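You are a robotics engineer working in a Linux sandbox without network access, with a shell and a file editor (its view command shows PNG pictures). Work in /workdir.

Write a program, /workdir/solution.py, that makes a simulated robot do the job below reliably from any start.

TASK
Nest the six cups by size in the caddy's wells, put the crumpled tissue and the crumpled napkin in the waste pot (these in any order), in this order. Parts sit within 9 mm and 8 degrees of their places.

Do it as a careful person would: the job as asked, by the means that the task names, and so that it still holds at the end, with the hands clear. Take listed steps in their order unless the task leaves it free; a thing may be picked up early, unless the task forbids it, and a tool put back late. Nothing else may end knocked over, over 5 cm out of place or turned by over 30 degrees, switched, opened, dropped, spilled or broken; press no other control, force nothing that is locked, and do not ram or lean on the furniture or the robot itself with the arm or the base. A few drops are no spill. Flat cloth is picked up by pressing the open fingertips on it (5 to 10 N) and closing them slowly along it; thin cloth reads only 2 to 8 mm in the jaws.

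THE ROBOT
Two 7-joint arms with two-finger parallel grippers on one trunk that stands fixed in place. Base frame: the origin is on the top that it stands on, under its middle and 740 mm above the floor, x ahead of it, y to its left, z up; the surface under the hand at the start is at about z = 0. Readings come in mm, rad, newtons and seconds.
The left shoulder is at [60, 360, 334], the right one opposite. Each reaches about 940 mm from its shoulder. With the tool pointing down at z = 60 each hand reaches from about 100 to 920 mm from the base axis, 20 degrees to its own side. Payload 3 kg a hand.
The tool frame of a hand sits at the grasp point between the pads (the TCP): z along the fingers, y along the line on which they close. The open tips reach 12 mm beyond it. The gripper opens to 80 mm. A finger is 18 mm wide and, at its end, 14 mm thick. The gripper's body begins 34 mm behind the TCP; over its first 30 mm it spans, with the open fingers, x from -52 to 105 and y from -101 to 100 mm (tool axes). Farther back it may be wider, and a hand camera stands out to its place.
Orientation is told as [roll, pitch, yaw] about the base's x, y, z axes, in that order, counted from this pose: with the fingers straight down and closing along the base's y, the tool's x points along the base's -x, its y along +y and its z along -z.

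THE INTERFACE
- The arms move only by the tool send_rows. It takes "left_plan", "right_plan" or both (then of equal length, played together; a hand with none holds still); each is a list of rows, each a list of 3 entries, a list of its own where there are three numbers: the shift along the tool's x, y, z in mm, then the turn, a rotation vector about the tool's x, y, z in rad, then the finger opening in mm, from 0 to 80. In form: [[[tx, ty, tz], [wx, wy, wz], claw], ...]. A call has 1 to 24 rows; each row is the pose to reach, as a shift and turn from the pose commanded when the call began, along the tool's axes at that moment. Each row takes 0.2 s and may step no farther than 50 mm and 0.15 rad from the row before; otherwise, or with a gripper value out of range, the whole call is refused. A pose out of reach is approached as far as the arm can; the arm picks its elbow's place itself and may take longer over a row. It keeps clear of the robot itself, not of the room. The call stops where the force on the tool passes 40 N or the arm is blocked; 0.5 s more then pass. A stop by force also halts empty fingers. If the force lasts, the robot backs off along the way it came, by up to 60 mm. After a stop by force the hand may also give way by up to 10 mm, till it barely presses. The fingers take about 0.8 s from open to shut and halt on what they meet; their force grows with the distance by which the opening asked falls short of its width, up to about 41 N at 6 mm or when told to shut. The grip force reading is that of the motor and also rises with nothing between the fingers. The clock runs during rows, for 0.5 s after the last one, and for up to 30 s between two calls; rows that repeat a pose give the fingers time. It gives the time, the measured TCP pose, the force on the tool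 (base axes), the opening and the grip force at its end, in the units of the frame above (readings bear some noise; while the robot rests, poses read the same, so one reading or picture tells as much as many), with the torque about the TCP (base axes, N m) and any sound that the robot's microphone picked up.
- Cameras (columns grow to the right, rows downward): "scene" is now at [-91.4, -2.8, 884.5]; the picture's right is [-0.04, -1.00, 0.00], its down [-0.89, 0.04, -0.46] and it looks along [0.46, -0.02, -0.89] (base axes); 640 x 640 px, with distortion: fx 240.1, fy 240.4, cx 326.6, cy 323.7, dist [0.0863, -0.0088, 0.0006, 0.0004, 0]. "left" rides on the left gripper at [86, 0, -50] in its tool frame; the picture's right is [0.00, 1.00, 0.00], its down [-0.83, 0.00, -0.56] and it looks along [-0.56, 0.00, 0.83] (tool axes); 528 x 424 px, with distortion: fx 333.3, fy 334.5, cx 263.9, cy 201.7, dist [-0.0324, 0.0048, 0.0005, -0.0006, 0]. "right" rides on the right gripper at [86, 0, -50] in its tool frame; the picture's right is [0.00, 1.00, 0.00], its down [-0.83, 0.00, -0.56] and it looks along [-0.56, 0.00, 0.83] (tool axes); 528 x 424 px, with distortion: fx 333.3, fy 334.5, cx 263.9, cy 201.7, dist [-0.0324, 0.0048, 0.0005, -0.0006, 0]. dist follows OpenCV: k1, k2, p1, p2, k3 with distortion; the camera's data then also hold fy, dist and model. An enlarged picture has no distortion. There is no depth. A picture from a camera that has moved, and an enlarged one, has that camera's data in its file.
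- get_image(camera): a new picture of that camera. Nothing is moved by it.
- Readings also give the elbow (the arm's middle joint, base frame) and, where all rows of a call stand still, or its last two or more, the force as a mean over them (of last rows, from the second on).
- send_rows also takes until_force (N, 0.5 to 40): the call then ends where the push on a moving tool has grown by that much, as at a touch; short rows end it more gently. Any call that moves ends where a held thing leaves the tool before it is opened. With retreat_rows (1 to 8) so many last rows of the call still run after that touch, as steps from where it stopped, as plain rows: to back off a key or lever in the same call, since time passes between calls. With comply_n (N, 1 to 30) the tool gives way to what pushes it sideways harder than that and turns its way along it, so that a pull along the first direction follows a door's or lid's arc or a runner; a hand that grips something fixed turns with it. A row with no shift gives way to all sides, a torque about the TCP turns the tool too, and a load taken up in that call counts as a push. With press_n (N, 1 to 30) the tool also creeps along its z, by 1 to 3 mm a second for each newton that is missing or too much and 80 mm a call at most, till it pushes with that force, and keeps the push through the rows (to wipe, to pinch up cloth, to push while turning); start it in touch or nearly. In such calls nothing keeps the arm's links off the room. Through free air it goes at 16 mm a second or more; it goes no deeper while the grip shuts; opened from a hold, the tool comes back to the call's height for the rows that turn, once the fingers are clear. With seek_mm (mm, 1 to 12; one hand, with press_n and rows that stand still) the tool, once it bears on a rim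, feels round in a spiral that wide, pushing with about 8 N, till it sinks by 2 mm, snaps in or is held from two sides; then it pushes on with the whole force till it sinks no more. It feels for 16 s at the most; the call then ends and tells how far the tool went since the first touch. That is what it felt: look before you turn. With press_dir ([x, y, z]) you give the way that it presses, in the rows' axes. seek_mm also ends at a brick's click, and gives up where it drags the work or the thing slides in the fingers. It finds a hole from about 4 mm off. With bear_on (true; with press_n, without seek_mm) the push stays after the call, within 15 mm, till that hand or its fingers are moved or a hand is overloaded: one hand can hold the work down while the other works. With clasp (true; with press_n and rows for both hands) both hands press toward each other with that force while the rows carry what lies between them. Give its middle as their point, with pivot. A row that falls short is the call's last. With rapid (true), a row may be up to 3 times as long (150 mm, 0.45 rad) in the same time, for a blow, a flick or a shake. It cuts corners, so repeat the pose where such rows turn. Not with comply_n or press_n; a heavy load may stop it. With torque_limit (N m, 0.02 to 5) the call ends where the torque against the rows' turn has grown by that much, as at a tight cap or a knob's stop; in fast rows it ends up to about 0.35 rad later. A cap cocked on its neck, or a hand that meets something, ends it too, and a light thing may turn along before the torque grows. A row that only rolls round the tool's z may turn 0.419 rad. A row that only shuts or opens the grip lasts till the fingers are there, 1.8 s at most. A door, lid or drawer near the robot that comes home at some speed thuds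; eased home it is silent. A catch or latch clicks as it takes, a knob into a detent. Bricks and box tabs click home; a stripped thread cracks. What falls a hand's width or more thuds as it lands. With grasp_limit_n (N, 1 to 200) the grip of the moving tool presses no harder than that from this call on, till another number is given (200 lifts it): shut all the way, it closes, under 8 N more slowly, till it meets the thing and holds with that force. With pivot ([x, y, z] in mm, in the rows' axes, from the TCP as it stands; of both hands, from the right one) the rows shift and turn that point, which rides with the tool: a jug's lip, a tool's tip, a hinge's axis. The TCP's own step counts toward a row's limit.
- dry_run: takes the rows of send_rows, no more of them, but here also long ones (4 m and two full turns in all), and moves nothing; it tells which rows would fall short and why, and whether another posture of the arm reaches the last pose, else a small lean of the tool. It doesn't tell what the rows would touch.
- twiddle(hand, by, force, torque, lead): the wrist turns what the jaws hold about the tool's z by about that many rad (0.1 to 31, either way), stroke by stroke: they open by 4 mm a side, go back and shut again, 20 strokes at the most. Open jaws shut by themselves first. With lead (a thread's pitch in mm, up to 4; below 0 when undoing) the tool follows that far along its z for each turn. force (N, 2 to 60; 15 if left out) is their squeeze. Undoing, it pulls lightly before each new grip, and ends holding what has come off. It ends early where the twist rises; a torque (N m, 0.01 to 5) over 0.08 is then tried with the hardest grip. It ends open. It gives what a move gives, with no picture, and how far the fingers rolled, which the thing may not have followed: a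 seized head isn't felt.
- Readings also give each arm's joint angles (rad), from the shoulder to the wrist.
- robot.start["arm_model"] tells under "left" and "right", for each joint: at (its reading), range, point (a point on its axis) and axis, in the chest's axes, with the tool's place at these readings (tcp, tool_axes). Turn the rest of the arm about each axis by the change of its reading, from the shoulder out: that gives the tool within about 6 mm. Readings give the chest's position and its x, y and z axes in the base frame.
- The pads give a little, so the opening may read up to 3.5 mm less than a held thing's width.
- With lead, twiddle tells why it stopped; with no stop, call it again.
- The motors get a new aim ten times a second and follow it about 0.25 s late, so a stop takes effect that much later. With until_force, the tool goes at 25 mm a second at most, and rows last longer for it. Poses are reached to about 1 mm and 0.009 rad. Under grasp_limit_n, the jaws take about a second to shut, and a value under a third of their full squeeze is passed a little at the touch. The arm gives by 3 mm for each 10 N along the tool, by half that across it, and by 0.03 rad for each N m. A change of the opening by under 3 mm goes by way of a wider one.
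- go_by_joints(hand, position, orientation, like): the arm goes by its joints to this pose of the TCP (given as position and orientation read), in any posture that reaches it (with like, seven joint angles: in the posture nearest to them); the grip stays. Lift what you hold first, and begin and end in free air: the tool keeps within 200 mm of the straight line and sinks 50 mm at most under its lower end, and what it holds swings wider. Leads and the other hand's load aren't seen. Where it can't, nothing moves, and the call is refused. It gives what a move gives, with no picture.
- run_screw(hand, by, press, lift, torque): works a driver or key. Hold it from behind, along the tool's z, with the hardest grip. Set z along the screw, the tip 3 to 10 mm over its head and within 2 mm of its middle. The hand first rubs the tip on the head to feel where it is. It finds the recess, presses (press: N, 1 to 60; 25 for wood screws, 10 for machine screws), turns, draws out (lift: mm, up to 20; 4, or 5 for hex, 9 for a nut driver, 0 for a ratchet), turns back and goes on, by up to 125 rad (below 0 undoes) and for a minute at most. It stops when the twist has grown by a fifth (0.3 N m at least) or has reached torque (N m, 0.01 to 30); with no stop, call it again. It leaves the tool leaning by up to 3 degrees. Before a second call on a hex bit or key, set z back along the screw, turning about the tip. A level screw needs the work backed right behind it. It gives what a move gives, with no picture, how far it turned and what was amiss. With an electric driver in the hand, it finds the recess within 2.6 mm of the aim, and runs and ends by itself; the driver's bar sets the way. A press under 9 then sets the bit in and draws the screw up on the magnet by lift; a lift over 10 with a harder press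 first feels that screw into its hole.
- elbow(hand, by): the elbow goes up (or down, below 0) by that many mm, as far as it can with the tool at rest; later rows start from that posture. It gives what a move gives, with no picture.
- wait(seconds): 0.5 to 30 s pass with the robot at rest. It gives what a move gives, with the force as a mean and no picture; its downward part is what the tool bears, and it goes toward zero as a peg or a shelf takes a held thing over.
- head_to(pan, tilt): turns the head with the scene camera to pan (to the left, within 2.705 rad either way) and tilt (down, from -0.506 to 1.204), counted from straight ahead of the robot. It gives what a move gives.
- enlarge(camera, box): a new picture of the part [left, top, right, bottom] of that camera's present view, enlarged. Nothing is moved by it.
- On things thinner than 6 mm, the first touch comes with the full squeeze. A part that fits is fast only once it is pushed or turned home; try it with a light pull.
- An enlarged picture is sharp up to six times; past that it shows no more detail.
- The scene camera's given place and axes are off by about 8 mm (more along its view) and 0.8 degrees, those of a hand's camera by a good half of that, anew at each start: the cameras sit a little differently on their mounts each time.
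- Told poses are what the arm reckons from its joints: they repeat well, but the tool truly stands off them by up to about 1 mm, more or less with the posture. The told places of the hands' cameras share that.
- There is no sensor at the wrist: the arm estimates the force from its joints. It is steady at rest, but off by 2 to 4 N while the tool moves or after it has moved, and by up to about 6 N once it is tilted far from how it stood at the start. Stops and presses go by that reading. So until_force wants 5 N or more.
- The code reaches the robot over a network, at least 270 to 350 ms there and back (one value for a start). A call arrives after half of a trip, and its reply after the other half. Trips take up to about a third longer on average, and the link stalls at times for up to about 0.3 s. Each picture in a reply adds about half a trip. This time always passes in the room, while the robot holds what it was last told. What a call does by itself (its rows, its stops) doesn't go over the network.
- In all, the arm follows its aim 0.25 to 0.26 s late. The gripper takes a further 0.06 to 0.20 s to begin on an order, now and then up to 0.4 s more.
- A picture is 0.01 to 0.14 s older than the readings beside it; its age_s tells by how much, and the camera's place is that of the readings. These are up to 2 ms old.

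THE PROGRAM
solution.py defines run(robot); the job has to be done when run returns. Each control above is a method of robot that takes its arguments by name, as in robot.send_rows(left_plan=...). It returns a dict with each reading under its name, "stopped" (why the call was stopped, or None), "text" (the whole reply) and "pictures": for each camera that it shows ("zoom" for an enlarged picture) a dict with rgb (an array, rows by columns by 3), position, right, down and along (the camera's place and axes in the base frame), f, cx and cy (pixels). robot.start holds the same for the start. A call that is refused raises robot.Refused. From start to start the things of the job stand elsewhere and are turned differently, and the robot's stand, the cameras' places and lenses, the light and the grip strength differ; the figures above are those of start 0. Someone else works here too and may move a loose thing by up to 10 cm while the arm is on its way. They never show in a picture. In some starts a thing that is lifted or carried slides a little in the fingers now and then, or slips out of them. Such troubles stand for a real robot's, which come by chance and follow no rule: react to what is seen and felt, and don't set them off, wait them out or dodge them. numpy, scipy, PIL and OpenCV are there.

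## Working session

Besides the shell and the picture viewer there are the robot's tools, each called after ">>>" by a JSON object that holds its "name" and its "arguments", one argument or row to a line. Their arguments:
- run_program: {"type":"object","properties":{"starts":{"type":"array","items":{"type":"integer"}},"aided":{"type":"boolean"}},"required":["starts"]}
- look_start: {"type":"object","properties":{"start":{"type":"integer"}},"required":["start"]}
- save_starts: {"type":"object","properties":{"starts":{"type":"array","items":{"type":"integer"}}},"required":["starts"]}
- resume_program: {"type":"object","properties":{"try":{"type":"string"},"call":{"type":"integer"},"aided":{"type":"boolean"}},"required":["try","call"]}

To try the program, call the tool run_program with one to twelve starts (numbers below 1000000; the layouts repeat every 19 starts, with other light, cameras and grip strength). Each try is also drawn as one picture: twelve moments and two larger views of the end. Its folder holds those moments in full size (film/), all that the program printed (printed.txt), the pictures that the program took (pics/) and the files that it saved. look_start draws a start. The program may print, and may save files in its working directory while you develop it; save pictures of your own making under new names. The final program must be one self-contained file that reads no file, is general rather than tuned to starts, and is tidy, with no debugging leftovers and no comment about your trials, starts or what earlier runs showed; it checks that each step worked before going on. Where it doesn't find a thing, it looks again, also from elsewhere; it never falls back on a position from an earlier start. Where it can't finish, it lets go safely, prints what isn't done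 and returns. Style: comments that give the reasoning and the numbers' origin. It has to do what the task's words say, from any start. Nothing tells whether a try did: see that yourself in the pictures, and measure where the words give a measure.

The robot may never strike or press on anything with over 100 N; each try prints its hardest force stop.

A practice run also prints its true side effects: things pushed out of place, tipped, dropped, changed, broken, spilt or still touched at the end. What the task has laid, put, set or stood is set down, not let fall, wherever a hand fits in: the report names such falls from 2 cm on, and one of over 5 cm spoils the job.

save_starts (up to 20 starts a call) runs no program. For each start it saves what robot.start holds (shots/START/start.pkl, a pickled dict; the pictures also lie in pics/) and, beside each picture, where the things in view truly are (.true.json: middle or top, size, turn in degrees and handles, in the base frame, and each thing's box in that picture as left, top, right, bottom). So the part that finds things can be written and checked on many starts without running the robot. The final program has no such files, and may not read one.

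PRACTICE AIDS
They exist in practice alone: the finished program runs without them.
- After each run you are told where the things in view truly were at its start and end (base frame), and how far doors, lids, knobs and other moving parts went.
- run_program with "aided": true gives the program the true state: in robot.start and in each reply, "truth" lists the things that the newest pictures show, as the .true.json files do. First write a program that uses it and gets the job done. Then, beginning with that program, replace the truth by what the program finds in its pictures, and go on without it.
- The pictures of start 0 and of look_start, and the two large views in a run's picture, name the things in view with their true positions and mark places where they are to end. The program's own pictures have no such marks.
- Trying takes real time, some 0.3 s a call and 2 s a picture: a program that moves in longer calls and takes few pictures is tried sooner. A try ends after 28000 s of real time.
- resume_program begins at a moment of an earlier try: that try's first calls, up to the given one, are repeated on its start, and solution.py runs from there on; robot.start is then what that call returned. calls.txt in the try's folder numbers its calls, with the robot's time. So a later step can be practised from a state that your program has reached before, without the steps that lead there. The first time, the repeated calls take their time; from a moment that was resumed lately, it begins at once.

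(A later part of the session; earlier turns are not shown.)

```bash
cd /workdir; cat src/c_view.py
```

```text
# ---------------------------------------------------------------------------------------------
# Pictures. There is no depth, so each thing is sought in a top view at its own known height.
# ---------------------------------------------------------------------------------------------


class View:
    """A picture with its camera. Colours are logarithms, counted from the picture's median (the
    grey table), which removes the camera's brightness and colour cast."""

    def __init__(self, camera, picture):
        self.camera, self.picture = camera, picture
        logs = np.log(picture["rgb"].astype(np.float32) + 6)   # the 6 damps the grain in the dark
        light, warm = logs.mean(-1), logs[..., 0] - logs[..., 2]   # warm is high on wood, small cups and napkin
        self.light, self.warm = light - np.median(light), warm - np.median(warm)
        self.focal = np.array([picture["f"], picture.get("fy", picture["f"])])
        self.middle = np.array([picture["cx"], picture["cy"]])
        self.distortion = np.array(picture.get("dist", np.zeros(5)), float)
        self.blind = np.zeros(self.light.shape, np.uint8)
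        self.mounted(np.zeros(6))

    def mounted(self, mount):
        """Correct the camera's told place by a shift and a rotation vector, in its own axes."""
        told = np.array([self.picture[axis] for axis in ("right", "down", "along")])
        self.position = self.picture["position"] + mount[:3] @ told
        self.axes = Rotation.from_rotvec(mount[3:]).as_matrix() @ told
        return self

    def project(self, points):
        seen = (points - self.position) @ self.axes.T
        # Clipping keeps points that are behind the camera or far outside from folding back in.
        x, y = np.moveaxis(np.clip(seen[..., :2] / np.maximum(seen[..., 2:], 1e-3), -1.6, 1.6), -1, 0)
        k1, k2, p1, p2, _ = self.distortion
        r2 = x * x + y * y
        radial = 1 + k1 * r2 + k2 * r2 * r2
        bent = [x * radial + 2 * p1 * x * y + p2 * (r2 + 2 * x * x),
                y * radial + 2 * p2 * x * y + p1 * (r2 + 2 * y * y)]
        return np.stack(bent, -1) * self.focal + self.middle

    def on_level(self, pixels, z):
        """The xy where these pixels' rays meet the level plane at z."""
        flat = ((pixels - self.middle) / self.focal).reshape(-1, 1, 2)
        rays = lifted(cv2.undistortPoints(flat, np.eye(3), self.distortion)[:, 0], 1.0) @ self.axes
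        return self.position[:2] + rays[:, :2] * ((z - self.position[2]) / rays[:, 2])[:, None]

    def sample(self, channel, points):
        """The channel's values at a 2-D array of points; NaN where the picture doesn't show them."""
        known = np.where(self.blind, np.float32(np.nan), channel)
        return cv2.remap(known, self.project(points).astype(np.float32), None, cv2.INTER_LINEAR,
                         borderValue=np.nan)

    def shown(self, points):
        """The share of these points that lies in the picture's usable part."""
        return np.isfinite(self.sample(self.light, points[None])).mean()

    def hide(self, points):
        """From now on, leave out the part of the picture that the hull of these points covers."""
        if ((points - self.position) @ self.axes[2]).min() > 10:
            cv2.fillConvexPoly(self.blind, cv2.convexHull(self.project(points).astype(np.int32)), 1)


def joined(left, right):
    """One picture from two enlargements that lie side by side in the same camera's view."""
    scale = left["f"] / right["f"]
    move = np.array([[scale, 0, left["cx"] - scale * right["cx"]], [0, scale, left["cy"] - scale * right["cy"]]])
    rows, columns = left["rgb"].shape[:2]
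    size = int(move[0, 2] + scale * right["rgb"].shape[1]), rows
    rgb = cv2.warpAffine(right["rgb"], move, size, borderMode=cv2.BORDER_REPLICATE)
    rgb[:, :columns] = left["rgb"]
    return {**left, "rgb": rgb}


def grid(low, high, step):
    """The xy of a top view's cells, indexed [x, y]."""
    return np.stack(np.meshgrid(*(np.arange(a, b, step) for a, b in zip(low, high)), indexing="ij"), -1)


def shifted(image, offset):
    """The top view, read at each cell plus an offset in cells (one for all, or one for each)."""
    rows, columns = np.indices(image.shape, np.float32)
    offset = np.float32(offset)
    return cv2.remap(image, columns + offset[..., 1], rows + offset[..., 0], cv2.INTER_LINEAR, borderValue=np.nan)


SPOKES = around(90)


@dataclass
class Ring:
    """A level, bright ring in one picture: a cup's rim or a well's edge."""
    view: View
    z: float   # the height and the radius that it was sought with
    sought: float
    at: np.ndarray
    radius: float
    share: float   # of its round that was traced
    pixels: np.ndarray

    @property
    def centre(self):
        """Its middle in space: a ring that looks too wide is that much nearer to the camera."""
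        camera = self.view.position
        return camera + (lifted(self.at, self.z) - camera) * self.sought / self.radius


def flank(view, points, spokes):
    """The level step across a 3 mm bead; longer where it is seen at a slant."""
    ray = points - view.position
    return 3.0 * np.hypot(1, (ray[..., :2] * spokes).sum(-1) / ray[..., 2])[..., None] * spokes


def bead_scores(view, spokes, middles, radii):
    """How much like a rim's bead the picture is, up to 2, for each spoke and each circle. A bead is
    brighter than the cup's inside and differs from what lies outside; in the hand's shade the table
    may outshine it. Each of its two edges counts half at a contrast of 0.1, ten times the grain."""
    points = middles + lifted(np.reshape(radii, (-1, 1)) * spokes[:, None], 0.0)
    step = lifted(flank(view, points, spokes[:, None]), 0.0)

    def rise(channel, edge):
        inside, outside = (view.sample(cv2.GaussianBlur(channel, (0, 0), 0.8), points + (edge + side) * step)
                           for side in (-0.3, 0.3))
        return gaussian_filter1d(np.nan_to_num(outside - inside), 1.5, axis=0)

    inner, outer = rise(view.light, -0.5), np.hypot(rise(view.light, 0.5), rise(view.warm, 0.5) / 2)
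    return inner / (abs(inner) + 0.1) + outer / (outer + 0.1)


def trace_ring(view, at, sought, z, slack=4.0, least=0.3):
    """Find a rim or edge within slack of the given circle, over at least that share of its round."""
    circle, step = np.array([*at, sought], float), 0.25
    offsets = np.arange(-12, 12.1, step)
    for reach, swell in ((slack, 1.5), (1.0, 0.75)):   # try shifts and radii: first coarsely, then finely
        scores = bead_scores(view, SPOKES, lifted(circle[:2], z), circle[2] + offsets)
        shifts = np.linspace(-reach, reach, 17)
        tries = np.stack(np.meshgrid(shifts, shifts, np.linspace(-swell, swell, 7)), -1).reshape(-1, 3)
        index = np.round((tries @ lifted(SPOKES, 1.0).T - offsets[0]) / step).astype(int).clip(0, len(offsets) - 1)
        total = scores[np.arange(len(SPOKES)), index].mean(1) - 0.01 * (circle[2] + tries[:, 2] - sought) ** 2
        circle += tries[total.argmax()]
    offsets = np.arange(-1.5, 1.6, step)
    scores = bead_scores(view, SPOKES, lifted(circle[:2], z), circle[2] + offsets)
    crests = offsets[scores.argmax(1)]
    clear = (scores.max(1) > 0.9) & (abs(crests) < 1.1)
    if clear.mean() >= least:
        pixels = view.project(lifted(circle[:2] + (circle[2] + crests)[clear, None] * SPOKES[clear], z))
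        return Ring(view, z, sought, circle[:2], circle[2], clear.mean(), pixels)


def find_rings(view, radius, z, low, high, least=0.6):
    """The rims of this radius and height between low and high, the most complete first.
    Chance arcs on other things make up about half a round at most."""
    step = 1.5
    cells = grid(low - radius - 6, high + radius + 6, step)
    light = view.sample(cv2.GaussianBlur(view.light, (0, 0), 0.7), lifted(cells, z))
    votes = np.zeros_like(light)
    for spoke in around(36)[:18]:
        side = flank(view, lifted(cells[::8, ::8], z), spoke) * 1.15 / step
        side = cv2.resize(np.float32(side), light.shape[::-1])
        flanks = shifted(light, side), shifted(light, -side)
        ridge = (light - np.maximum(*flanks)) / 0.06
        for sign, outer in zip((1, -1), flanks):
            vote = np.nan_to_num(np.clip(np.maximum(ridge, np.minimum((outer - light) / 0.3, 0.6)), 0, 1))
            votes += np.nan_to_num(shifted(vote, sign * spoke * radius / step)) / 36
    rings = []
    for _ in range(10):
        at = cells[np.unravel_index(votes.argmax(), votes.shape)]
        if votes.max() < least / 2.5:
            break
        votes[np.linalg.norm(cells - at, axis=-1) < radius] = 0
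        ring = trace_ring(view, at, radius, z, least=least)
        if ring and abs(ring.radius / radius - 1) < 0.07:   # an uncorrected camera is off by up to 4 %
            rings.append(ring)
    return sorted(rings, key=lambda ring: -ring.share)


def count_stack(view, size, well):
    """How many cups are nested in a well, from the height of the top rim; 0 if none is seen.
    Seen from above, the top rim is whole, while the lower ones show by 0.65 at most."""
    tops = BOARD_TOP + size.height + size.pitch * np.arange(size.count)
    rings = [trace_ring(view, well, size.radius, top, 8.0, 0.75) for top in tops]
    rings = [ring for ring in rings if ring and apart(ring.centre, well) < 9]
    if not rings:
        return 0
    rim = min(rings, key=lambda ring: abs(ring.radius - size.radius)).centre
    over = rim[2] - tops - 2.5   # a cup may stick up to 5 mm short of its seat, but never goes below it
    LOG('stack off %s rim over %s' % ((rim[:2] - well).round(1), (rim[2] - tops).round(1)))  #DEV
    return 1 + int(abs(over).argmin()) if abs(over).min() < 6.5 else 0


def find_held_rim(view, size, near):
    """The height of a held cup's rim, from the third of it that faces the camera; None if unclear.
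    The fingers keep it in place sideways."""
    toward = view.position - near
    spokes = unit(np.arctan2(toward[1], toward[0]) + np.linspace(-1.05, 1.05, 21))
    middles = near + np.arange(-24, 8, 0.5)[:, None] * UP
    scores = gaussian_filter1d(bead_scores(view, spokes, middles, size.radius).mean(0), 1.0)
    LOG('rim contrast %.2f' % scores.max(), 2)  #DEV
    return middles[scores.argmax(), 2] if scores.max() > 1.2 else None   # a rim scores 1.6


def find_caddy(view, low, high):
    """The caddy with its middle between low and high, or None. The pattern is wood inside the board's
    outline and none outside, and the pot's black top edge with lighter things beside it."""
    step, reach = 5.0, 150.0   # the reach takes in the board at any yaw
    cells = grid(low - reach, high + reach + step, step)
    wood = np.clip(view.sample(view.warm, lifted(cells, BOARD_TOP)) / 0.5, 0, 1)
    dark = np.clip(-view.sample(view.light, lifted(cells, POT_TOP)) / 0.7, -0.5, 1.5)
    wood, dark = np.nan_to_num(wood, nan=0.3), np.nan_to_num(dark, nan=0.3)
    offsets = grid([-reach, -reach], [reach + 1, reach + 1], step)
    best, caddy = 0.65, None   # half of what it scores in full view
    for yaw in np.arange(0, 2 * np.pi, 0.1):
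        local = Caddy(np.zeros(2), yaw).local(offsets)
        edge = box_distance(local, BOARD) / 15
        board = -edge * np.exp(-edge ** 2) * (local[..., 0] < POT_U - POT[0])
        edge = (box_distance(local - [POT_U, 0], POT) + POT_WALL / 2) / 7.5
        pot = (1 - 2 * edge ** 2) * np.exp(-edge ** 2)
        score = sum(cv2.matchTemplate(image, np.float32(2 * (shape - shape.mean()) / abs(shape).sum()), cv2.TM_CCORR)
                    for image, shape in ((wood, board), (dark, pot)))
        if score.max() > best:
            best, caddy = score.max(), Caddy(cells[np.unravel_index(score.argmax(), score.shape)] + reach, yaw)
    LOG('caddy score %s %.2f' % (view.camera, best), 2)  #DEV
    return caddy and align_caddy(view, align_caddy(view, caddy, 2.5), 0.8)


def align_caddy(view, rough, step):
    """Shift and turn the caddy by up to five steps, till board and pot lie on their outlines.
    A side that faces the camera is outlined by its lower edge, any other by its upper one."""
    camera, shifts = rough.local(view.position[:2]), grid([-5, -5], [6, 6], 1.0).reshape(-1, 1, 2) * step
    yaws, scores = rough.yaw + np.arange(-5, 6) * step / 150, 0
    for u, half, low, high, channel in ((0, BOARD, 0, BOARD_TOP, view.warm),
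                                        (POT_U, POT, BOARD_TOP, POT_TOP, -view.light)):
        normals = np.repeat(around(4).round(), 12, axis=0)
        edges = (normals + normals[:, ::-1] * np.tile(np.linspace(-0.85, 0.85, 12), 4)[:, None]) * half + [u, 0]
        heights = np.where(((camera - edges) * normals).sum(1) > 0, low, high)
        inside, outside = (view.sample(cv2.GaussianBlur(channel, (0, 0), 1.0), lifted(np.concatenate(
            [rough.at + shifts + (edges + side * normals) @ turn_z(yaw)[:2, :2].T for yaw in yaws]), heights))
            for side in (-step - 0.5, step + 0.5))
        scores = scores + np.nan_to_num(np.tanh(np.maximum(inside - outside, 0))).sum(1)
    turn, shift = divmod(scores.argmax(), len(shifts))
    return Caddy(rough.at + shifts[shift, 0], yaws[turn])


def pot_in_place(view, caddy):
    """From close over the pot: whether its two black end walls are where they should be."""
    inside, outside = (view.sample(view.light, np.array([
        [[*caddy.place(POT_U + u, side * (POT[1] + step)), POT_TOP] for u in np.linspace(-35, 35, 15)]
        for side in (-1, 1)])) for step in (-6, 4))
    contrast = (outside - inside)[np.isfinite(outside - inside)]   # about 1
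    LOG('pot edge %d points, %s' % (len(contrast), np.percentile(contrast, [15, 50]).round(2) if len(contrast) else ''), 2)  #DEV
    return len(contrast) > 5 and np.percentile(contrast, 15) > 0.25


def pot_change(before, after, caddy):
    """The area of the pot's inside that differs between two pictures from the same place, in mm²."""
    local = grid(-np.array(POT) + 10, np.array(POT) - 10, 1.0)
    cells = lifted(caddy.place(POT_U) + local @ turn_z(caddy.yaw)[:2, :2].T, BOARD_TOP + WAD.height)
    changes = [cv2.GaussianBlur(after.sample(new, cells) - before.sample(old, cells), (0, 0), 1.5)
               for old, new in ((before.light, after.light), (before.warm, after.warm))]
    LOG('pot change %s' % [int((np.hypot(*changes) > t).sum()) for t in (.1, .15, .2, .3)], 2)  #DEV
    return (np.hypot(*changes) > 0.2).sum()


def creased(view, cells):
    """The cells (1 mm) that creased things cover: surely, and perhaps. The white tissue can be as grey as
    the table and the napkin is as brown as wood, but only they have crisp edges: the table's shades are soft."""
    crispness = 0
    for channel, weight in ((view.light, 1.0), (view.warm, 0.5)):
        top = view.sample(cv2.GaussianBlur(channel, (0, 0), 0.8), lifted(cells, WAD.height / 2))
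        top = cv2.GaussianBlur(top, (5, 5), 0.8)
        crispness = crispness + weight * np.hypot(*np.gradient(top - cv2.GaussianBlur(top, (9, 9), 2.5)))
    seen = np.isfinite(crispness)
    least = max(0.008, 3.5 * np.median(crispness[seen]) if seen.any() else 0.0)   # well over the grain
    small, wide = (cv2.getStructuringElement(cv2.MORPH_ELLIPSE, (mm, mm)) for mm in (7, 15))
    for share in (1.0, 0.8):
        marked = np.uint8(np.nan_to_num(crispness) > share * least)
        solid = binary_fill_holes(cv2.morphologyEx(marked, cv2.MORPH_CLOSE, small))
        yield cv2.morphologyEx(np.uint8(solid), cv2.MORPH_OPEN, wide)   # sheds lines and specks


def find_wads(view, low, high):
    """Compact, creased patches of a wad's size: 35 by 41 mm, and up to 14 more with blur and slant."""
    cells = grid(low - 40, high + 40, 1.0)
    wads = []
    for patches in creased(view, cells):
        for line in cv2.findContours(patches, cv2.RETR_EXTERNAL, cv2.CHAIN_APPROX_NONE)[0]:
            outline = cells[line[:, 0, 1], line[:, 0, 0]]
            at, widths = (outline.min(0) + outline.max(0)) / 2, np.ptp(outline @ around(24).T, axis=0)
            if (widths.min() > 27 and widths.max() < 64 and cv2.contourArea(line) > 0.62 * widths.min() * widths.max()
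                    and all(apart(at, wad.at) > SAME for wad in wads)):
                wads.append(Thing(WAD, at, outline))
    return [wad for wad in wads if (TABLE[0] < wad.at).all() and (wad.at < TABLE[1]).all()]


def find_again(view, thing):
    """A thing that is still about where it was, else None. Less evidence has to do than for finding it:
    near the hand a rim is shaded and partly hidden, and a wad's shadow may join its patch."""
    kind = thing.kind
    if kind is WAD:
        for wad in find_wads(view, thing.at - 70, thing.at + 70):
            if apart(wad.at, thing.at) < SAME:
                return wad
        cells = grid(thing.at - 110, thing.at + 110, 1.0)
        core = next(creased(view, cells))[np.linalg.norm(cells - thing.at, axis=-1) < 13]
        LOG('wad core %.2f' % core.mean(), 2)  #DEV
        return thing if core.mean() > 0.95 else None
    shown = view.shown(lifted(thing.at + kind.radius * SPOKES, kind.height))
    ring = trace_ring(view, thing.at, kind.radius, kind.height, 6.0, max(0.2, 0.55 * shown))
    LOG('ring again %s of %.2f' % (ring and (round(ring.share, 2), round(ring.radius, 1)), shown), 2)  #DEV
    return ring and Thing(kind, ring.at)


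def likeness(before, after, at):
    """How alike two pictures from the same place show the creases round a point, up to 1. They may have
    shifted by 8 to the side, which is how closing jaws centre a thing, and by 3 across that."""
    cells = at + grid([-15, -20], [15, 20], 0.5) @ after.axes[[1, 0]]

    def creases(view):
        crisp = cv2.GaussianBlur(view.light, (0, 0), 1.5) - cv2.GaussianBlur(view.light, (0, 0), 8.0)
        return np.nan_to_num(view.sample(crisp, cells))

    return cv2.matchTemplate(creases(before), creases(after)[6:-6, 16:-16], cv2.TM_CCOEFF_NORMED).max()


def fit_mounts(rings):
    """The errors of the cameras' mounts that make all sightings of each ring agree, and the misfit.
    Uncorrected, the head camera misplaces things by up to 25 mm and a hand camera by up to 11."""
    cameras = ("scene", "left", "right")
    spreads = np.array([[8, 8, 15, 0.014, 0.014, 0.014]] + [[4.5, 4.5, 8, 0.008, 0.008, 0.008]] * 2)   # as told
    firsts, owners = [], []
    for ring in rings:   # two cups of a size stand at least 58 mm apart
        same = [i for i, first in enumerate(firsts) if first.z == ring.z and apart(first.at, ring.at) < 40]
        owners.append(same[0] if same else len(firsts))
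        firsts += [] if same else [ring]

    def misfits(guess):
        mounts, middles = guess[:18].reshape(3, 6) * spreads, guess[18:].reshape(-1, 2)
        parts = [guess[:18]]
        for ring, owner in zip(rings, owners):
            view = ring.view.mounted(mounts[cameras.index(ring.view.camera)])
            off = np.linalg.norm(view.on_level(ring.pixels[::6], ring.z) - middles[owner], axis=1) - ring.sought
            parts.append(off / 2.5)   # 15 such points count as the arm's own error of under 1 mm
        return np.concatenate(parts)

    fit = least_squares(misfits, np.concatenate([np.zeros(18), *(ring.at for ring in firsts)]), loss="soft_l1")
    return dict(zip(cameras, fit.x[:18].reshape(3, 6) * spreads)), 2.5 * np.percentile(abs(fit.fun[18:]), 90)
```

```bash
cd /workdir; cat src/d_arm.py src/e_room.py
```

```text
# ---------------------------------------------------------------------------------------------
# Moving the arms
# ---------------------------------------------------------------------------------------------

DOWN = np.diag([-1.0, 1.0, -1.0])   # tool axes at orientation [0, 0, 0]
SIDE = {"left": 1.0, "right": -1.0}
CAMERA_PLACE = np.array([86.0, 0.0, -50.0])   # in the tool frame
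CAMERA_SLANT = 0.595   # the hand camera's axis off the tool's z, toward the fingers
WRIST_BACK, WRIST_OFFSET = 207.0, 88.0   # from the arm model: TCP to wrist axis, and its side step
TOUCH = 7.0   # N; the force reading is off by up to 4 N while the tool moves


@dataclass(eq=False)
class Pose:
    """A TCP pose: fingers down, leaned, then turned by yaw (not wrapped, which keeps the wrist's
    winding). The lean turns with the hand, so a held cup stays upright while only yaw changes."""
    at: np.ndarray
    yaw: float
    lean: np.ndarray

    @cached_property
    def axes(self):
        return turn_z(self.yaw) @ Rotation.from_rotvec(self.lean).as_matrix() @ DOWN

    def moved(self, at):
        return Pose(np.array(at, float), self.yaw, self.lean)

    def at_height(self, z):
        return self.moved(lifted(self.at[:2], z))

    def toward(self, other, share):
        return Pose(self.at + share * (other.at - self.at), self.yaw + share * (other.yaw - self.yaw),
                    self.lean + share * (other.lean - self.lean))

    def to_base(self, points):
        return self.at + points @ self.axes.T

    def to_tool(self, points):
        return (points - self.at) @ self.axes


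def pitched(angle):
    """The lean that keeps the jaws' line level; above 0 it raises the camera's side of the hand."""
    return np.array([0.0, angle, 0.0])


class Arm:
    def __init__(self, robot, name):
        self.robot, self.name, self.side = robot, name, SIDE[name]
        self.chest = np.array(robot.start["chest position"])
        self.model = robot.start["arm_model"][name]
        self.shoulder = self.chest + self.model["point"][0]
        self.reply = robot.start
        self.opening = 80.0
        self.aim = self.goal = self.measured(0.0)   # where it is told to be, and where it was last sent
        self.facing = None   # set while it is parked

    def reading(self, what):
        return np.array(self.reply[f"{self.name}_{what}"])

    @property
    def gap(self):
        return float(self.reading("finger_gap"))

    @property
    def holding(self):
        """Whether something keeps the fingers from the gap that they were told."""
        return abs(self.gap - self.opening) > 1

    @property
    def slipped(self):
        """Whether the last call ended because the held thing got away."""
        return "left the tool" in (self.reply["stopped"] or "")

    def measured(self, near_yaw=None):
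        near_yaw = self.aim.yaw if near_yaw is None else near_yaw
        turn = Rotation.from_euler("xyz", self.reading("orientation"))
        _, _, z, w = turn.as_quat()
        yaw = near_yaw + wrap(2 * np.arctan2(z, w) - near_yaw)
        return Pose(self.reading("position"), yaw, Rotation.from_matrix(turn_z(-yaw) @ turn.as_matrix()).as_rotvec())

    def forward(self, joints):
        """The TCP and the tool's axes at these joint angles."""
        turn, shift = np.eye(3), self.chest
        for angle, at, point, axis in zip(joints, self.model["at"], self.model["point"], self.model["axis"]):
            place = turn @ point + shift
            turn = turn @ Rotation.from_rotvec((angle - at) * np.array(axis)).as_matrix()
            shift = place - turn @ point
        return turn @ self.model["tcp"] + shift, turn @ np.array(self.model["tool_axes"]).T

    def bearing(self, at):
        return float(np.arctan2(at[1] - self.shoulder[1], at[0] - self.shoulder[0]))

    def wound(self, at, yaw):
        """The same yaw, wound into the last joint's range, whose middle is 45 degrees inward."""
        middle = self.bearing(at) - self.side * np.pi / 4
        return middle + wrap(yaw - middle)

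    def wrist(self, pose):
        """Where the wrist's joint is when it lies toward the shoulder, as it does in easy postures."""
        axis = pose.axes[:, 2]
        back = pose.at - WRIST_BACK * axis
        inward = np.cross(axis, np.cross(self.shoulder - back, axis))
        return back + WRIST_OFFSET * inward / np.linalg.norm(inward)

    def housing(self, pose):
        """The middles of balls that hold the wrist's housing, which stands out 130 on the arm's inner
        side. The arm may swing it round the tool's axis, and by far the most when it is folded tight."""
        axis, wrist = pose.axes[:, 2], self.wrist(pose)
        back = pose.at - WRIST_BACK * axis
        inner = np.cross(wrist - back, axis) * self.side * 80 / WRIST_OFFSET
        swing = np.interp(np.linalg.norm(wrist - self.shoulder), (280, 400), (1.1, 0.6))
        turns = Rotation.from_rotvec(np.linspace(-swing, swing, 7)[:, None] * axis)
        return back + np.vstack([turns.apply(wrist - back), turns.apply(wrist - back + inner)])

    def strain(self, pose):
        """A rough cost of a pose for this arm, infinite where it is plainly out of reach.
        It only ranks candidates; dry_run has the last word."""
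        wrist = self.wrist(pose)
        span = np.linalg.norm(wrist - self.shoulder)
        twist = abs(pose.yaw - self.bearing(pose.at) + self.side * np.pi / 4)
        # The elbow's range lets shoulder and wrist be 213 to 719 apart, and the arm gains some 25 more
        # at the near end by swinging the wrist aside. The last joint turns 2.86 either way.
        if not 175 < span < 712 or twist > 2.75:
            return np.inf
        # Unless the hand leans outward, that swing may bring the wrist's housing up against the arm's own foot.
        jams = span < 213 and self.side * (self.bearing(wrist) - self.bearing(pose.at)) < 0.02
        return (max(0, 290 - span) / 25 + max(0, 195 - span) / 3 + 2 * jams
                + max(0, span - 640) / 25 + max(0, twist - 1.6) ** 2)

    def rows(self, poses):
        rows, turn = [], np.zeros(3)
        for pose in poses:
            short = Rotation.from_matrix(self.aim.axes.T @ pose.axes).as_rotvec()
            # Past half a turn, the same pose has to be told the long way round to follow on smoothly.
            long = short * (1 - 2 * np.pi / max(np.linalg.norm(short), 1e-9))
            turn = min(short, long, key=lambda way: np.linalg.norm(way - turn))
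            rows.append([self.aim.to_tool(pose.at).tolist(), turn.tolist(), self.opening])
        return rows

    def between(self, start, goal, share):
        """A pose on the straight way, pushed outward where that would cut in toward the shoulder."""
        pose = start.toward(goal, share)
        least = min(330.0, apart(start.at, self.shoulder), apart(goal.at, self.shoulder))
        pose.at[:2] += (pose.at - self.shoulder)[:2] * max(0.0, least / apart(pose.at, self.shoulder) - 1)
        return pose

    def first_miss(self, *goals):
        """The index of the first of these poses that the arm can't follow from where it is, else None."""
        poses, owners, last = [], [], self.aim
        for index, goal in enumerate(goals):
            count = 1 + int(max(apart(goal.at, last.at) / 200, abs(goal.yaw - last.yaw) / 1.4))
            poses += [self.between(last, goal, (i + 1) / count) for i in range(count)]
            owners += [index] * count
            last = goal
        try:
            text = self.robot.dry_run(**{f"{self.name}_plan": self.rows(poses)})["text"]
        except self.robot.Refused as why:
            LOG('dry refused %s' % why)  #DEV
            return len(goals) - 1
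        if "fall short" in text: LOG('dry %s of %d: %s' % (self.name, len(poses), text[:230]), 2)  #DEV
        short = re.search(r"fall short\D*(\d+)", text)
        return owners[int(short[1]) - 1] if short else None

    def send(self, poses, **options):
        """Play one call's rows. True if the tool got to the last of them."""
        self.facing = None
        try:
            self.reply = self.robot.send_rows(**{f"{self.name}_plan": self.rows(poses)}, **options)
        except self.robot.Refused as refusal:
            raise Setback(f"a move of the {self.name} arm was refused ({refusal})")
        goal, now = poses[-1], self.measured(poses[-1].yaw)
        arrived = (not self.reply["stopped"] and np.linalg.norm(now.at - goal.at) < 6
                   and abs(now.yaw - goal.yaw) + np.linalg.norm(now.lean - goal.lean) < 0.06)
        CHECK_SWING(self, now)  #DEV
        if not arrived: LOG('short %s goal %s now %s: %s' % (self.name, goal.at.round(1), now.at.round(1), self.reply["stopped"]))  #DEV
        # Rows count from the commanded pose, which is not reported. After a stop it is the measured
        # one; otherwise half of the difference is taken over, so that no offset can build up.
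        self.aim = goal.toward(now, 0.5) if arrived else self.measured((self.aim.yaw + goal.yaw) / 2)
        return arrived

    def attempt(self, goal, step=45.0, **options):
        """Move to a pose, easing in and out. True if it got there without a stop."""
        start, self.goal = self.aim, goal
        turn = abs(goal.yaw - start.yaw) + np.linalg.norm(goal.lean - start.lean)
        way = np.array([self.between(start, goal, share).at for share in np.linspace(0, 1, 21)])
        length = 20 * np.linalg.norm(np.diff(way, axis=0), axis=1).max()
        count = int(max(length, turn / 0.003) / step) + 1   # a row may go 50 mm and 0.15 rad
        calls = math.ceil(count / 22)   # a call takes 24 rows, two of them for easing
        paces = [0.4] + [1.0] * math.ceil(count / calls) + [0.4] if count > 1 else [1.0]
        shares = np.cumsum(paces * calls).reshape(calls, -1) / (calls * sum(paces))
        return all(self.send([self.between(start, goal, share) for share in part], **options) for part in shares)

    def go(self, goal, step=45.0, **options):
        if not self.attempt(goal, step, **options):
            raise Setback(f"the {self.name} arm stopped short ({self.reply['stopped'] or 'out of reach'})")

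    def rise(self, z):
        if self.aim.at[2] < z - 1:
            self.attempt(self.aim.at_height(z), step=30.0)

    def carry(self, goal, step=35.0):
        self.go(goal, step)
        if not self.holding:
            raise Setback(f"the {self.name} hand has lost what it held")

    def lower(self, goal):
        """Move over a pose, then down to it, stopping at a touch. Returns how far it stopped short."""
        self.go(goal.at_height(self.aim.at[2]), step=25.0)
        self.attempt(goal, step=20.0, until_force=TOUCH)
        return self.measured().at[2] - goal.at[2]

    def press(self, force):
        """Push straight down for 2 s from where the tool touches. Then take the load off, or the arm,
        which gives by 0.3 mm a newton, would spring down once the fingers let go."""
        self.send([self.aim] * 10, press_n=force, press_dir=self.aim.to_tool(self.aim.at - UP).tolist())
        rest = self.measured()
        LOG('under load z %.1f force %s' % (rest.at[2], self.reading("force")))  #DEV
        self.aim = rest.at_height(rest.at[2] - 0.3 * self.reading("force")[2])
        self.attempt(rest)

    def fingers(self, opening, **options):
        self.opening = float(np.clip(opening, 0, 80))
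        aim = self.aim
        if self.send([aim], **options):
            self.aim = aim

    def park(self, facing=None):
        """Stand the upper arm upright, with the hand high and swung outward: clear of the head
        camera's view and of the other arm. Joints 1 and 3 then share an axis, so the shoulder's
        wide housing can be turned to show its slim side toward the heading `facing`."""
        outward = self.side * 0.55
        facing = outward if facing is None else float(np.clip(facing, -1.5, 1.5))
        if self.facing is not None and abs(facing - self.facing) < 0.15:
            return
        # The last joint differs with the facing, as a move to the very same pose is skipped.
        joints = [-self.side * facing, 0.0, -self.side * (outward - facing), 1.55, 0.0, 1.59, 0.5 * facing]
        at, axes = self.forward(joints)
        if self.facing is None:
            # Most of the way goes in a straight line: by joints the hand would swing out as far as the wall.
            self.rise(250.0)   # the large stack is 196 high
            self.attempt(Pose(at - 60 * UP, outward, pitched(0.0)))
        with suppress(self.robot.Refused):
            self.reply = self.robot.go_by_joints(
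                hand=self.name, position=at.tolist(), like=joints,
                orientation=Rotation.from_matrix(axes @ DOWN).as_euler("xyz").tolist())
            self.aim = self.measured(outward)
        if apart(self.aim.at, at) > 20: LOG('park failed %s' % self.name)  #DEV
        self.facing = facing if apart(self.aim.at, at) < 20 else None

    def viewpoint(self, target, yaw, slant, height):
        """The pose at that height from which the hand camera sees target, slant off the vertical."""
        pose = Pose(np.zeros(3), self.wound(target, yaw), pitched(CAMERA_SLANT - slant))
        camera = pose.to_base(CAMERA_PLACE)
        reach = (height + camera[2]) * np.tan(slant - 0.06)   # a little farther from the fingers
        return pose.moved(lifted(target - camera[:2] - reach * unit(yaw), height))

    def hide_fingers(self, view):
        """Leave them out of a picture, with a margin: 21 wide, 15 thick at the tip and 27 at the hand's body."""
        for side in (-1, 1):
            view.hide(self.measured().to_base(np.array([[x, side * (self.gap / 2 + y), z] for x in (-13, 13)
                                                        for y, z in ((-2, 15), (17, 15), (-2, -34), (32, -34))])))
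        return view


# ---------------------------------------------------------------------------------------------
# What stands where, and the room that it leaves for a hand
# ---------------------------------------------------------------------------------------------


def block(xs, ys, zs):
    """Points that fill a box, at most 15 mm apart."""
    sides = [np.linspace(a, b, int((b - a) / 15) + 2) for a, b in (xs, ys, zs)]
    return np.stack(np.meshgrid(*sides), -1).reshape(-1, 3)


def column_distance(points, columns):
    """From each point to the nearest of some upright cylinders (x, y, radius, top), below 0 inside."""
    x, y, radius, top = np.array(columns, float).T
    beside, above = np.hypot(points[:, :1] - x, points[:, 1:2] - y) - radius, points[:, 2:] - top
    return (np.hypot(np.maximum(beside, 0), np.maximum(above, 0)) + np.minimum(np.maximum(beside, above), 0)).min(1)


# The hand without its fingers, in the tool frame: as told, and measured where nothing was told.
HAND = np.concatenate([
    block((-31, 31), (-103, 103), (-110, -33)),   # the gripper's body
    block((-55, -40), (-18, 18), (-86, -44)),   # the box on its back
    block((40, 113), (-17, 17), (-89, -47)),   # the camera on its stalk
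    lifted(95 * around(24), -112.0),   # the arm's last link, whichever way its bulge points
    lifted(60 * around(12), -200.0)])
HOUSING_RADIUS = 58.0
OPEN_FINGERS = np.array([[x, side * (WAD.free / 2 + y), z] for side in (-1, 1) for x in (-10, 10)
                         for y, z in ((0, 12), (15, 12), (15, -6), (27, -24))])


class Room:
    def __init__(self, arms):
        self.arms = arms
        # As columns: the camera's post with its clamp, and each arm's plate and upright links.
        self.own = [(0, 0, 30, 900), (0, 0, 55, 80), (55, 0, 40, 40)] + [
            (*arm.shoulder[:2], radius, top) for arm in arms for radius, top in ((105, 30), (80, 150), (65, 650))]
        self.caddy = None
        self.loose = []   # the things on the table
        self.done = dict.fromkeys(ORDER, 0)   # how many are in the caddy

    def things(self, kind):
        return [thing for thing in self.loose if thing.kind is kind]

    def missing(self, kind):
        return kind.count - self.done[kind] - len(self.things(kind))

    def seat(self, size):
        """The height of the next cup's foot."""
        return BOARD_TOP + self.done[size] * size.pitch

    def mouth(self, size):
        """The radius and height of the ring that the next cup enters: the well's or the top cup's."""
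        if self.done[size]:
            return size.radius, self.seat(size) - size.pitch + size.height
        return size.well_radius, size.well_height

    def columns(self, skip=None):
        """The loose things and the two stacks."""
        found = [(*thing.at, thing.kind.radius + 2, thing.kind.height + 2) for thing in self.loose if thing is not skip]
        for size in (SMALL, LARGE):
            radius, top = self.mouth(size)
            found.append((*self.caddy.place(size.well_u), radius + 2, top + 2))
        return found

    def tallest(self):
        return max(top for *_, top in self.columns() + [(POT_TOP,)])

    def distance(self, points, skip=None):
        """From each point to the nearest thing or the wall."""
        local = lifted(self.caddy.local(points[:, :2]), points[:, 2])
        # The wall is at least 730 ahead, and well behind the farthest thing.
        wall = max([720.0] + [thing.at[0] + 115 for thing in self.loose])
        return np.min([column_distance(points, self.columns(skip)), wall - points[:, 0],
                       box_distance(local, (*BOARD, BOARD_TOP)),
                       box_distance(local - [POT_U, 0, 0], (*POT, POT_TOP))], axis=0)

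    def clearance(self, arm, pose, skip=None, shape=HAND):
        """Everything stands on the table, so what is clear at a pose is clear straight above it too."""
        points = pose.to_base(shape)
        gaps = self.distance(np.vstack([points, arm.housing(pose)]), skip)
        return min(gaps[:len(points)].min(), gaps[len(points):].min() - HOUSING_RADIUS, points[:len(HAND), 2].min())

    def cost(self, arm, pose, travel, skip=None, shape=HAND):
        """How awkward it is to come down to a pose from the travel height; infinite under 6 mm of room."""
        strain = max(arm.strain(pose), arm.strain(pose.at_height(travel)))
        room = self.clearance(arm, pose, skip, shape) if strain < np.inf else 0
        if room < 6:
            return np.inf
        # The arm keeps clear of the robot by itself, but near it a refusal is likely: it holds the
        # wrist and the last link about 210 off the other arm's upright axis.
        own = column_distance(np.vstack([pose.to_base(HAND), arm.wrist(pose)]), self.own)
        own = min(own[:-1].min(), own[-1] - 75)
        across = min(apart(point, other.shoulder) for other in self.arms if other is not arm
                     for point in (arm.wrist(pose), pose.at - 112 * pose.axes[:, 2]))
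        leaning = 6 * pose.lean @ pose.lean - 5 * min(0, pose.lean[1]) + 30 * max(0, pose.lean[1] - 0.55)
        return strain + leaning + (max(0, 30 - room) / 9) ** 2 + max(0, 30 - own) / 8 + (max(0, 255 - across) / 14) ** 2

    def in_sight(self, view, thing):
        """Whether the picture has to show a thing that is there: framed, and with nothing in the way."""
        top = lifted(thing.at + thing.kind.radius * around(8), thing.kind.height)
        rays = top + np.linspace(0.02, 0.9, 40)[:, None, None] * (view.position - top)
        rays = rays[rays[..., 0] > 60]   # the head camera looks past its own post
        return (view.shown(top) == 1 and (self.distance(rays, thing) > 0).all()
                and (column_distance(rays, self.own) > 0).all()
                and all((np.linalg.norm(rays - arm.shoulder, axis=1) > 175).all() for arm in self.arms))

    def note(self, view, kind, seen):
        """Take over what a picture shows of a kind, and keep what it couldn't have shown.
        From afar the tissue is easily missed, so a wad is kept in any case."""
        unseen = [old for old in self.things(kind) if all(apart(old.at, new.at) > 30 for new in seen)
                  and (kind is WAD or not self.in_sight(view, old))]
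        wanted = kind.count - self.done[kind]
        if len(seen) + len(unseen) > wanted:   # one has been moved: most likely the nearest
            unseen.sort(key=lambda old: -min((apart(old.at, new.at) for new in seen), default=0))
        self.loose = [thing for thing in self.loose if thing.kind is not kind] + (seen + unseen)[:wanted]

    def take_stock(self, view, low, high):
        """Find the loose things in a picture, the tall ones first, as they hide what is behind them.
        Returns the cups' rims. What was found is left out of the picture from then on."""
        view.hide(self.caddy.corners(0, np.add(BOARD, 4), 0, BOARD_TOP))
        view.hide(self.caddy.corners(POT_U, np.add(POT, 4), 0, POT_TOP + 2))
        for size in (SMALL, LARGE):
            (radius, top), well = self.mouth(size), self.caddy.place(size.well_u)
            view.hide(cone(lifted(well, BOARD_TOP), size.well_radius + 4, lifted(well, top + 2), radius + 6))
        rims = []
        for size in (LARGE, SMALL):
            found = find_rings(view, size.radius, size.height, low, high)
            self.note(view, size, [Thing(size, ring.at) for ring in found])
            rims += found
            for cup in self.things(size):
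                view.hide(cone(lifted(cup.at, 0), size.foot + 4, lifted(cup.at, size.height + 1), size.radius + 4))
        # The seams on the robot's shoulders and the bolts on its plates look creased too.
        for arm in self.arms:
            view.hide(cone(arm.shoulder - 60 * UP, 80.0, arm.shoulder + 60 * UP, 80.0))
        self.note(view, WAD, [wad for wad in find_wads(view, low, high)
                              if all(apart(wad.at, column) > column[2] + 15 for column in self.own)])
        return rims

    def free_spots(self, thing):
        """Places where a thing could stand with room for a hand, the nearest to the table's middle first."""
        spots = grid([280, -400], [601, 401], 40.0).reshape(-1, 2)
        rooms = np.minimum(self.distance(lifted(spots, 5.0), thing), column_distance(lifted(spots, 5.0), self.own))
        spots = [spot for spot in spots[rooms > thing.kind.radius + 45] if apart(spot, thing.at) > 100
                 and all(apart(spot, other.at) > 150 for other in self.loose if other is not thing)]
        return sorted(spots, key=lambda spot: apart(spot, MIDDLE))
```

```bash
cd /workdir; sed -n 1,300p src/f_job.py
```

```text
# ---------------------------------------------------------------------------------------------
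# The job
# ---------------------------------------------------------------------------------------------

YAWS = np.arange(24) * np.pi / 12
# Leaning the camera's side down by more than 0.2 would show it a held cup's rim edge on.
CUP_LEANS = np.array([pitched(angle) for angle in (0.0, 0.15, 0.3, -0.18)])
STEEP_LEANS = np.array([pitched(angle) for angle in (0.43, 0.55, 0.65)])   # too poor a hold and view for nesting
WAD_LEANS = np.array([pitched(angle) for angle in (0.0, 0.15, 0.3, 0.45, 0.6, 0.75, -0.15, -0.3, -0.45)])
POT_LEANS = np.array([[roll, pitch, 0] for roll in (0.0, 0.12, -0.12) for pitch in (0.0, 0.1, 0.2, 0.3, 0.4)])
SPREAD = 3.5   # the gap asked beyond the touch: presses with about 20 N and leaves the cup round
WAD_GRIP_N = 15.0   # holds a wad without flattening it
SEATING_N = 30.0   # the most that press_n allows; it brings a large cup that binds about 1 mm deeper
DRY_RUNS = 24   # for one plan
ROUNDS, PATIENCE = 40, 7   # rounds in all, and failed ones in a row, before giving up


@dataclass
class Plan:
    cost: float
    arm: Arm
    thing: Thing
    pick: Pose
    place: Pose
    travel: float   # the TCP's height on the way
    spot: np.ndarray   # where on the table the thing is to go; None for the caddy


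@dataclass
class Hold:
    """How a cup hangs on the fingers."""
    size: CupSize
    hang: float   # from the TCP down to its foot
    rim: float   # from its foot up to where the camera sees its rim, up to 4 mm off; None if unseen


class Job:
    def __init__(self, robot):
        self.robot = robot
        self.arms = [Arm(robot, name) for name in SIDE]
        self.room = Room(self.arms)
        self.mounts = {camera: np.zeros(6) for camera in ("scene", *SIDE)}
        self.mishaps = []   # each arm and pose at which a move has failed since the last good round
        self.doubt = False   # whether the stacks have to be counted afresh

    # ----- Looking -----

    def head_view(self):
        """The table in two enlargements; the plain picture has only 4 mm a pixel there."""
        whole = View("scene", self.robot.start["pictures"]["scene"])
        corners = whole.project(np.array(list(product(*zip(*TABLE), (0, 100)))))
        (left, top), (right, bottom) = corners.min(0), corners.max(0)
        side = (right - left) / 2 + 4   # two squares that overlap a little
        y = int((top + bottom - side) / 2)
        tiles = [self.robot.enlarge(camera="scene", box=[x, y, x + int(side), y + int(side)])
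                 for x in (int(left), int(right - side))]
        return View("scene", joined(*(tile["pictures"]["zoom"] for tile in tiles))).mounted(self.mounts["scene"])

    def picture(self, arm):
        picture = self.robot.get_image(camera=arm.name)["pictures"][arm.name]
        return View(arm.name, picture).mounted(self.mounts[arm.name])

    def hand_view(self, arm):
        return arm.hide_fingers(self.picture(arm))

    def look_from(self, arm, target, yaw, slant, height):
        """A picture of target from about that direction; None if the arm can't get there."""
        for other in self.arms:
            if other is not arm:
                other.park()
        arm.rise(self.room.tallest() + 50)
        height = max(height, self.room.tallest() + 55)
        for turn in (0.0, 0.45, -0.45, 0.9, -0.9):
            pose = arm.viewpoint(target, yaw + turn, slant, height)
            if arm.strain(pose) < 4 and self.room.clearance(arm, pose) > 30 and arm.first_miss(pose) is None:
                arm.opening = 80.0
                arm.go(pose)
                return self.hand_view(arm)

    def search_views(self, arm, height):
        """Pictures from above of this arm's half of the table, first of what its shoulder hides."""
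        for x, y, turn in ((250, 380, -1.6), (520, 300, -0.6), (220, 130, 0.0), (560, 30, 0.0), (300, 450, 1.2)):
            target = np.array([x, arm.side * y], float)
            view = self.look_from(arm, target, arm.bearing(target) + arm.side * turn, 0.25, height)
            if view:
                yield view

    def find_caddy(self):
        """Park the arms and find the caddy; returns the picture that shows it."""
        for _ in range(2):
            for arm in self.arms:
                arm.park()
            view = self.head_view()
            caddy = find_caddy(view, *TABLE)
            if caddy:
                self.room.caddy = caddy
                return view
        raise Setback("the caddy is not to be seen")

    def well_rings(self, view, caddy):
        rings = [trace_ring(view, caddy.place(size.well_u), size.well_radius, size.well_height, 6.0, 0.5)
                 for size in (SMALL, LARGE)]
        return [ring for ring in rings if ring]

    def calibrate(self):
        """Correct the three cameras' mounts: a foot has only 5 mm of play in its well. Each hand looks
        at the wells from three sides, heights and slants, and at the cups on its half of the table."""
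        room = self.room
        view = self.find_caddy()
        rings = self.well_rings(view, room.caddy) + room.take_stock(view, *TABLE)
        for arm in self.arms:
            for turn, slant, height in ((-1.7, 0.15, 230.0), (-0.5, 0.5, 225.0), (0.9, 0.25, 300.0)):
                at = room.caddy.at
                view = self.look_from(arm, at, arm.bearing(at) + arm.side * turn, slant, height)
                caddy = view and find_caddy(view, at - 120, at + 120)
                if caddy:
                    room.caddy = caddy
                    rings += self.well_rings(view, caddy) + room.take_stock(view, *TABLE)
            for view in islice(self.search_views(arm, 360.0), 2):
                rings += room.take_stock(view, *TABLE)
        self.mounts, misfit = fit_mounts(rings)
        LOG('calibrated %d rings misfit %.2f %s' % (len(rings), misfit, [(c, sum(r.view.camera == c for r in rings)) for c in self.mounts]))  #DEV
        _pk.dump(self.mounts, open('mounts.pkl', 'wb'))  #DEV
        if misfit > 1.5 or any(sum(ring.view.camera == camera for ring in rings) < 4 for camera in self.mounts):
            raise Setback("the cameras don't agree yet")

    def recount(self):
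        """Count both stacks afresh from above: a cup that is missed may have dropped into its place."""
        room = self.room
        for size in (SMALL, LARGE):
            well = room.caddy.place(size.well_u)
            for arm in sorted(self.arms, key=lambda arm: abs(apart(well, arm.shoulder) - 450)):
                view = self.look_from(arm, well, arm.bearing(well), 0.15, room.mouth(size)[1] + 100)
                count = count_stack(view, size, well) if view else 0
                LOG('recount %s %d' % (size.name, count))  #DEV
                if count or (view and not room.done[size]):
                    room.done[size] = count
                    break
            else:
                raise Setback(f"the stack of {size.name}s is not to be seen")
        self.doubt = False

    def survey(self, kinds):
        """Bring the places up to date. What the head camera misses of these kinds, the hands search for."""
        room = self.room
        room.take_stock(self.find_caddy(), *TABLE)
        if self.doubt:
            self.recount()
            room.take_stock(self.find_caddy(), *TABLE)
        views = chain.from_iterable(self.search_views(arm, height) for height in (360.0, 260.0) for arm in self.arms)
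        while any(room.missing(kind) for kind in kinds):
            view = next(views, None)
            if view is None:
                self.doubt = True
                break
            LOG('searching')  #DEV
            room.take_stock(view, *TABLE)
        for arm in self.arms:
            arm.park()
        CHECK_ROOM(self.room)  #DEV

    # ----- Planning -----

    def travel_height(self, kind):
        """High enough for what hangs under the hand to pass 22 mm over everything."""
        return max(250.0, self.room.tallest() + kind.height + 22)

    def rated(self, arm, at, yaws, leans, travel, **how):
        """The usable poses at a place, each with its cost."""
        poses = [Pose(at, arm.wound(at, yaw), lean) for yaw in yaws for lean in leans]
        costs = [self.room.cost(arm, pose, travel, **how) for pose in poses]
        return {pose: cost for pose, cost in zip(poses, costs) if cost < np.inf}

    def picks(self, arm, thing, leans, travel):
        """The usable poses for taking hold of a thing."""
        kind = thing.kind
        if kind is not WAD:
            return self.rated(arm, lifted(thing.at, kind.height - kind.depth), YAWS, leans, travel, skip=thing)
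        picks, shape = {}, np.vstack([HAND, OPEN_FINGERS])
        for lean in leans:
            # The deeper the grip, the farther a wad can slide in it. So the fingertips, which reach
            # 12 beyond the TCP and are 18 wide, come down to 2.5 over the table.
            at = lifted(thing.at, 2.5 + 12 * np.cos(lean[1]) + 9 * np.sin(abs(lean[1])))
            picks |= self.rated(arm, at, YAWS, [lean], travel, skip=thing, shape=shape)
        # The narrower the grip, the deeper the fingers can go into the pot.
        return {pose: cost + (thing.width(pose.yaw + np.pi / 2) - 35) / 4 for pose, cost in picks.items()}

    def pot_places(self, arm, travel):
        """The jaws only fit along the pot's long side, and the stacks beside it want the hand leaned
        away. The first wad goes to the far wall, the second beside it, onto its shoulder."""
        u, lowest = ((10.0, 48.0), (-8.0, 57.0))[self.room.done[WAD]]
        at, yaw, places = self.room.caddy.place(POT_U + u), self.room.caddy.yaw, {}
        for z, turn in product((lowest, lowest + 5, 70.0), (0, 1)):
            rated = self.rated(arm, lifted(at, z), [yaw + turn * np.pi], (-1) ** turn * POT_LEANS, travel)
            places |= {pose: cost + (z - lowest) / 2.5 + 15 * abs(pose.lean[0]) for pose, cost in rated.items()}
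        return places

    def places(self, arm, thing, leans, travel, spot=None):
        """The usable poses for setting a thing down on a spot of the table, else in the caddy."""
        room, kind = self.room, thing.kind
        if spot is not None:
            return self.picks(arm, replace(thing, at=spot), leans, travel)
        if kind is WAD:
            return self.pot_places(arm, travel)
        at = lifted(room.caddy.place(kind.well_u), room.seat(kind) + kind.height - kind.depth)
        return self.rated(arm, at, YAWS, leans, travel, skip=thing)

    def plan(self, things, arms, spot=None):
        """The easiest way to move one of these things that an arm can really follow, or None.
        A cup has to keep its lean from pick to place."""
        options = []
        for arm, thing in product(arms, things):
            travel = self.travel_height(thing.kind)
            cup_leans = CUP_LEANS if spot is None else np.vstack([CUP_LEANS, STEEP_LEANS])
            for leans in [WAD_LEANS] if thing.kind is WAD else cup_leans[:, None]:
                picks = self.picks(arm, thing, leans, travel)
                options.append((arm, thing, travel, picks, picks and self.places(arm, thing, leans, travel, spot)))
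        return self.choose(options, spot)

    def first_miss(self, plan):
        """Park the other arm, and dry-run a plan: the pick or place that the arm can't follow, else None."""
        arm, (idle,) = plan.arm, set(self.arms) - {plan.arm}
        nearest = min(plan.pick.at, plan.place.at, key=lambda at: apart(at, idle.shoulder))
        idle.park(idle.bearing(nearest) if apart(nearest, idle.shoulder) < 300 else None)
        # The other arm halts a real move some 10 mm sooner than a dry run, so poses are tried nearer to it.
        # A plan from the parked pose needs 5 mm more, to leave room for mending it on the way.
        margin = 15.0 if arm.facing is None else 20.0
        pick, place = (pose.moved(pose.at - lifted(margin * unit(idle.bearing(pose.at)), 0.0))
                       if apart(pose.at, idle.shoulder) < 400 else pose for pose in (plan.pick, plan.place))
        over_pick, over_place = pick.at_height(plan.travel), place.at_height(plan.travel)
        miss = arm.first_miss(over_pick, pick, over_pick, over_place, place)
        return None if miss is None else plan.pick if miss < 3 else plan.place

    def choose(self, options, spot):
        """Try the best pairs of pick and place in dry runs. A pose that is refused or has failed also counts
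        against that arm's other poses there, most against the like ones, so that unlike ways get their turn."""
        def shun(arm, bad):
            for poses in (poses for option in options if option[0] is arm for poses in option[3:]):
                poses.pop(bad, None)
                for pose in poses:
                    unlike = np.append((pose.lean - bad.lean) / 0.1, pose.yaw - bad.yaw)
                    poses[pose] += (0.8 + 3 * np.exp(-unlike @ unlike)) * (apart(pose.at, bad.at) < SAME)

        for mishap in self.mishaps:
            shun(*mishap)
        for _ in range(DRY_RUNS):
            plans = [Plan(picks[pick] + places[place] + 0.1 * abs(pick.yaw - place.yaw)
                          + apart(pick.at, arm.shoulder) / 1000, arm, thing, pick, place, travel, spot)
                     for arm, thing, travel, picks, places in options
                     for pick, place in product(sorted(picks, key=picks.get)[:8], sorted(places, key=places.get)[:8])]
            if not plans:
                return None
            plan = min(plans, key=lambda plan: plan.cost)
            refused = self.first_miss(plan)
            if refused is None:
                LOG('plan %s %s at %s cost %.1f pick yaw %.2f lean %.2f room %.0f place yaw %.2f lean %s z %.0f room %.0f refusals %d spot %s' % (plan.arm.name, plan.thing.kind.name, plan.thing.at.round(), plan.cost, plan.pick.yaw, plan.pick.lean[1], self.room.clearance(plan.arm, plan.pick, plan.thing), plan.place.yaw, plan.place.lean[:2].round(2), plan.place.at[2], self.room.clearance(plan.arm, plan.place, plan.thing), _, spot))  #DEV
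                return plan
            shun(plan.arm, refused)

    def onward(self, plan, spot):
        """With the thing in hand: rise, and mend the plan to end on a spot of the table, else in the caddy."""
        arm = plan.arm
        arm.rise(plan.travel)
        leans = WAD_LEANS if plan.thing.kind is WAD else [plan.pick.lean]
        places = self.places(arm, plan.thing, leans, plan.travel, spot)
        onward = self.choose([(arm, plan.thing, plan.travel, {arm.aim: 0.0}, places)], spot)
        if onward is None:
            raise Setback(f"the {arm.name} arm has no clear way to set the {plan.thing.kind.name} down")
        return replace(plan, place=onward.place, spot=spot)

    def make_way(self, things):
        """A plan that makes one of these things easier to take to the caddy, or None: set aside a large
        cup that crowds it or its well, or else set the thing itself down where both arms reach it."""
        for thing in things:
            ends = [thing.at, self.room.caddy.place(SMALL.well_u)]
            crowding = [cup for cup in self.room.things(LARGE)
                        if thing.kind is SMALL and min(apart(cup.at, end) for end in ends) < 160]
            for mover in crowding + [thing] * (apart(thing.at, MIDDLE) > 130):
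                for spot in self.room.free_spots(mover)[:6:2]:
                    plan = self.plan([mover], self.arms, spot)
                    if plan:
                        return plan

    # ----- Taking hold -----

    def confirm(self, arm, thing, neighbours=False):
        """Look for a thing where it was. Someone may have moved it, or a neighbour, meanwhile."""
        view, room = self.hand_view(arm), self.room
        room.loose.remove(thing)
        again = find_again(view, thing)
        if neighbours:
            room.take_stock(view, thing.at - 160, thing.at + 160)
        for new in room.things(thing.kind):
            if apart(new.at, thing.at) < SAME:
                CHECK_THING(new)  #DEV
                return new
        if again is None:
            raise Setback(f"the {thing.kind.name} is no longer where it was")
        room.loose.append(again)
```

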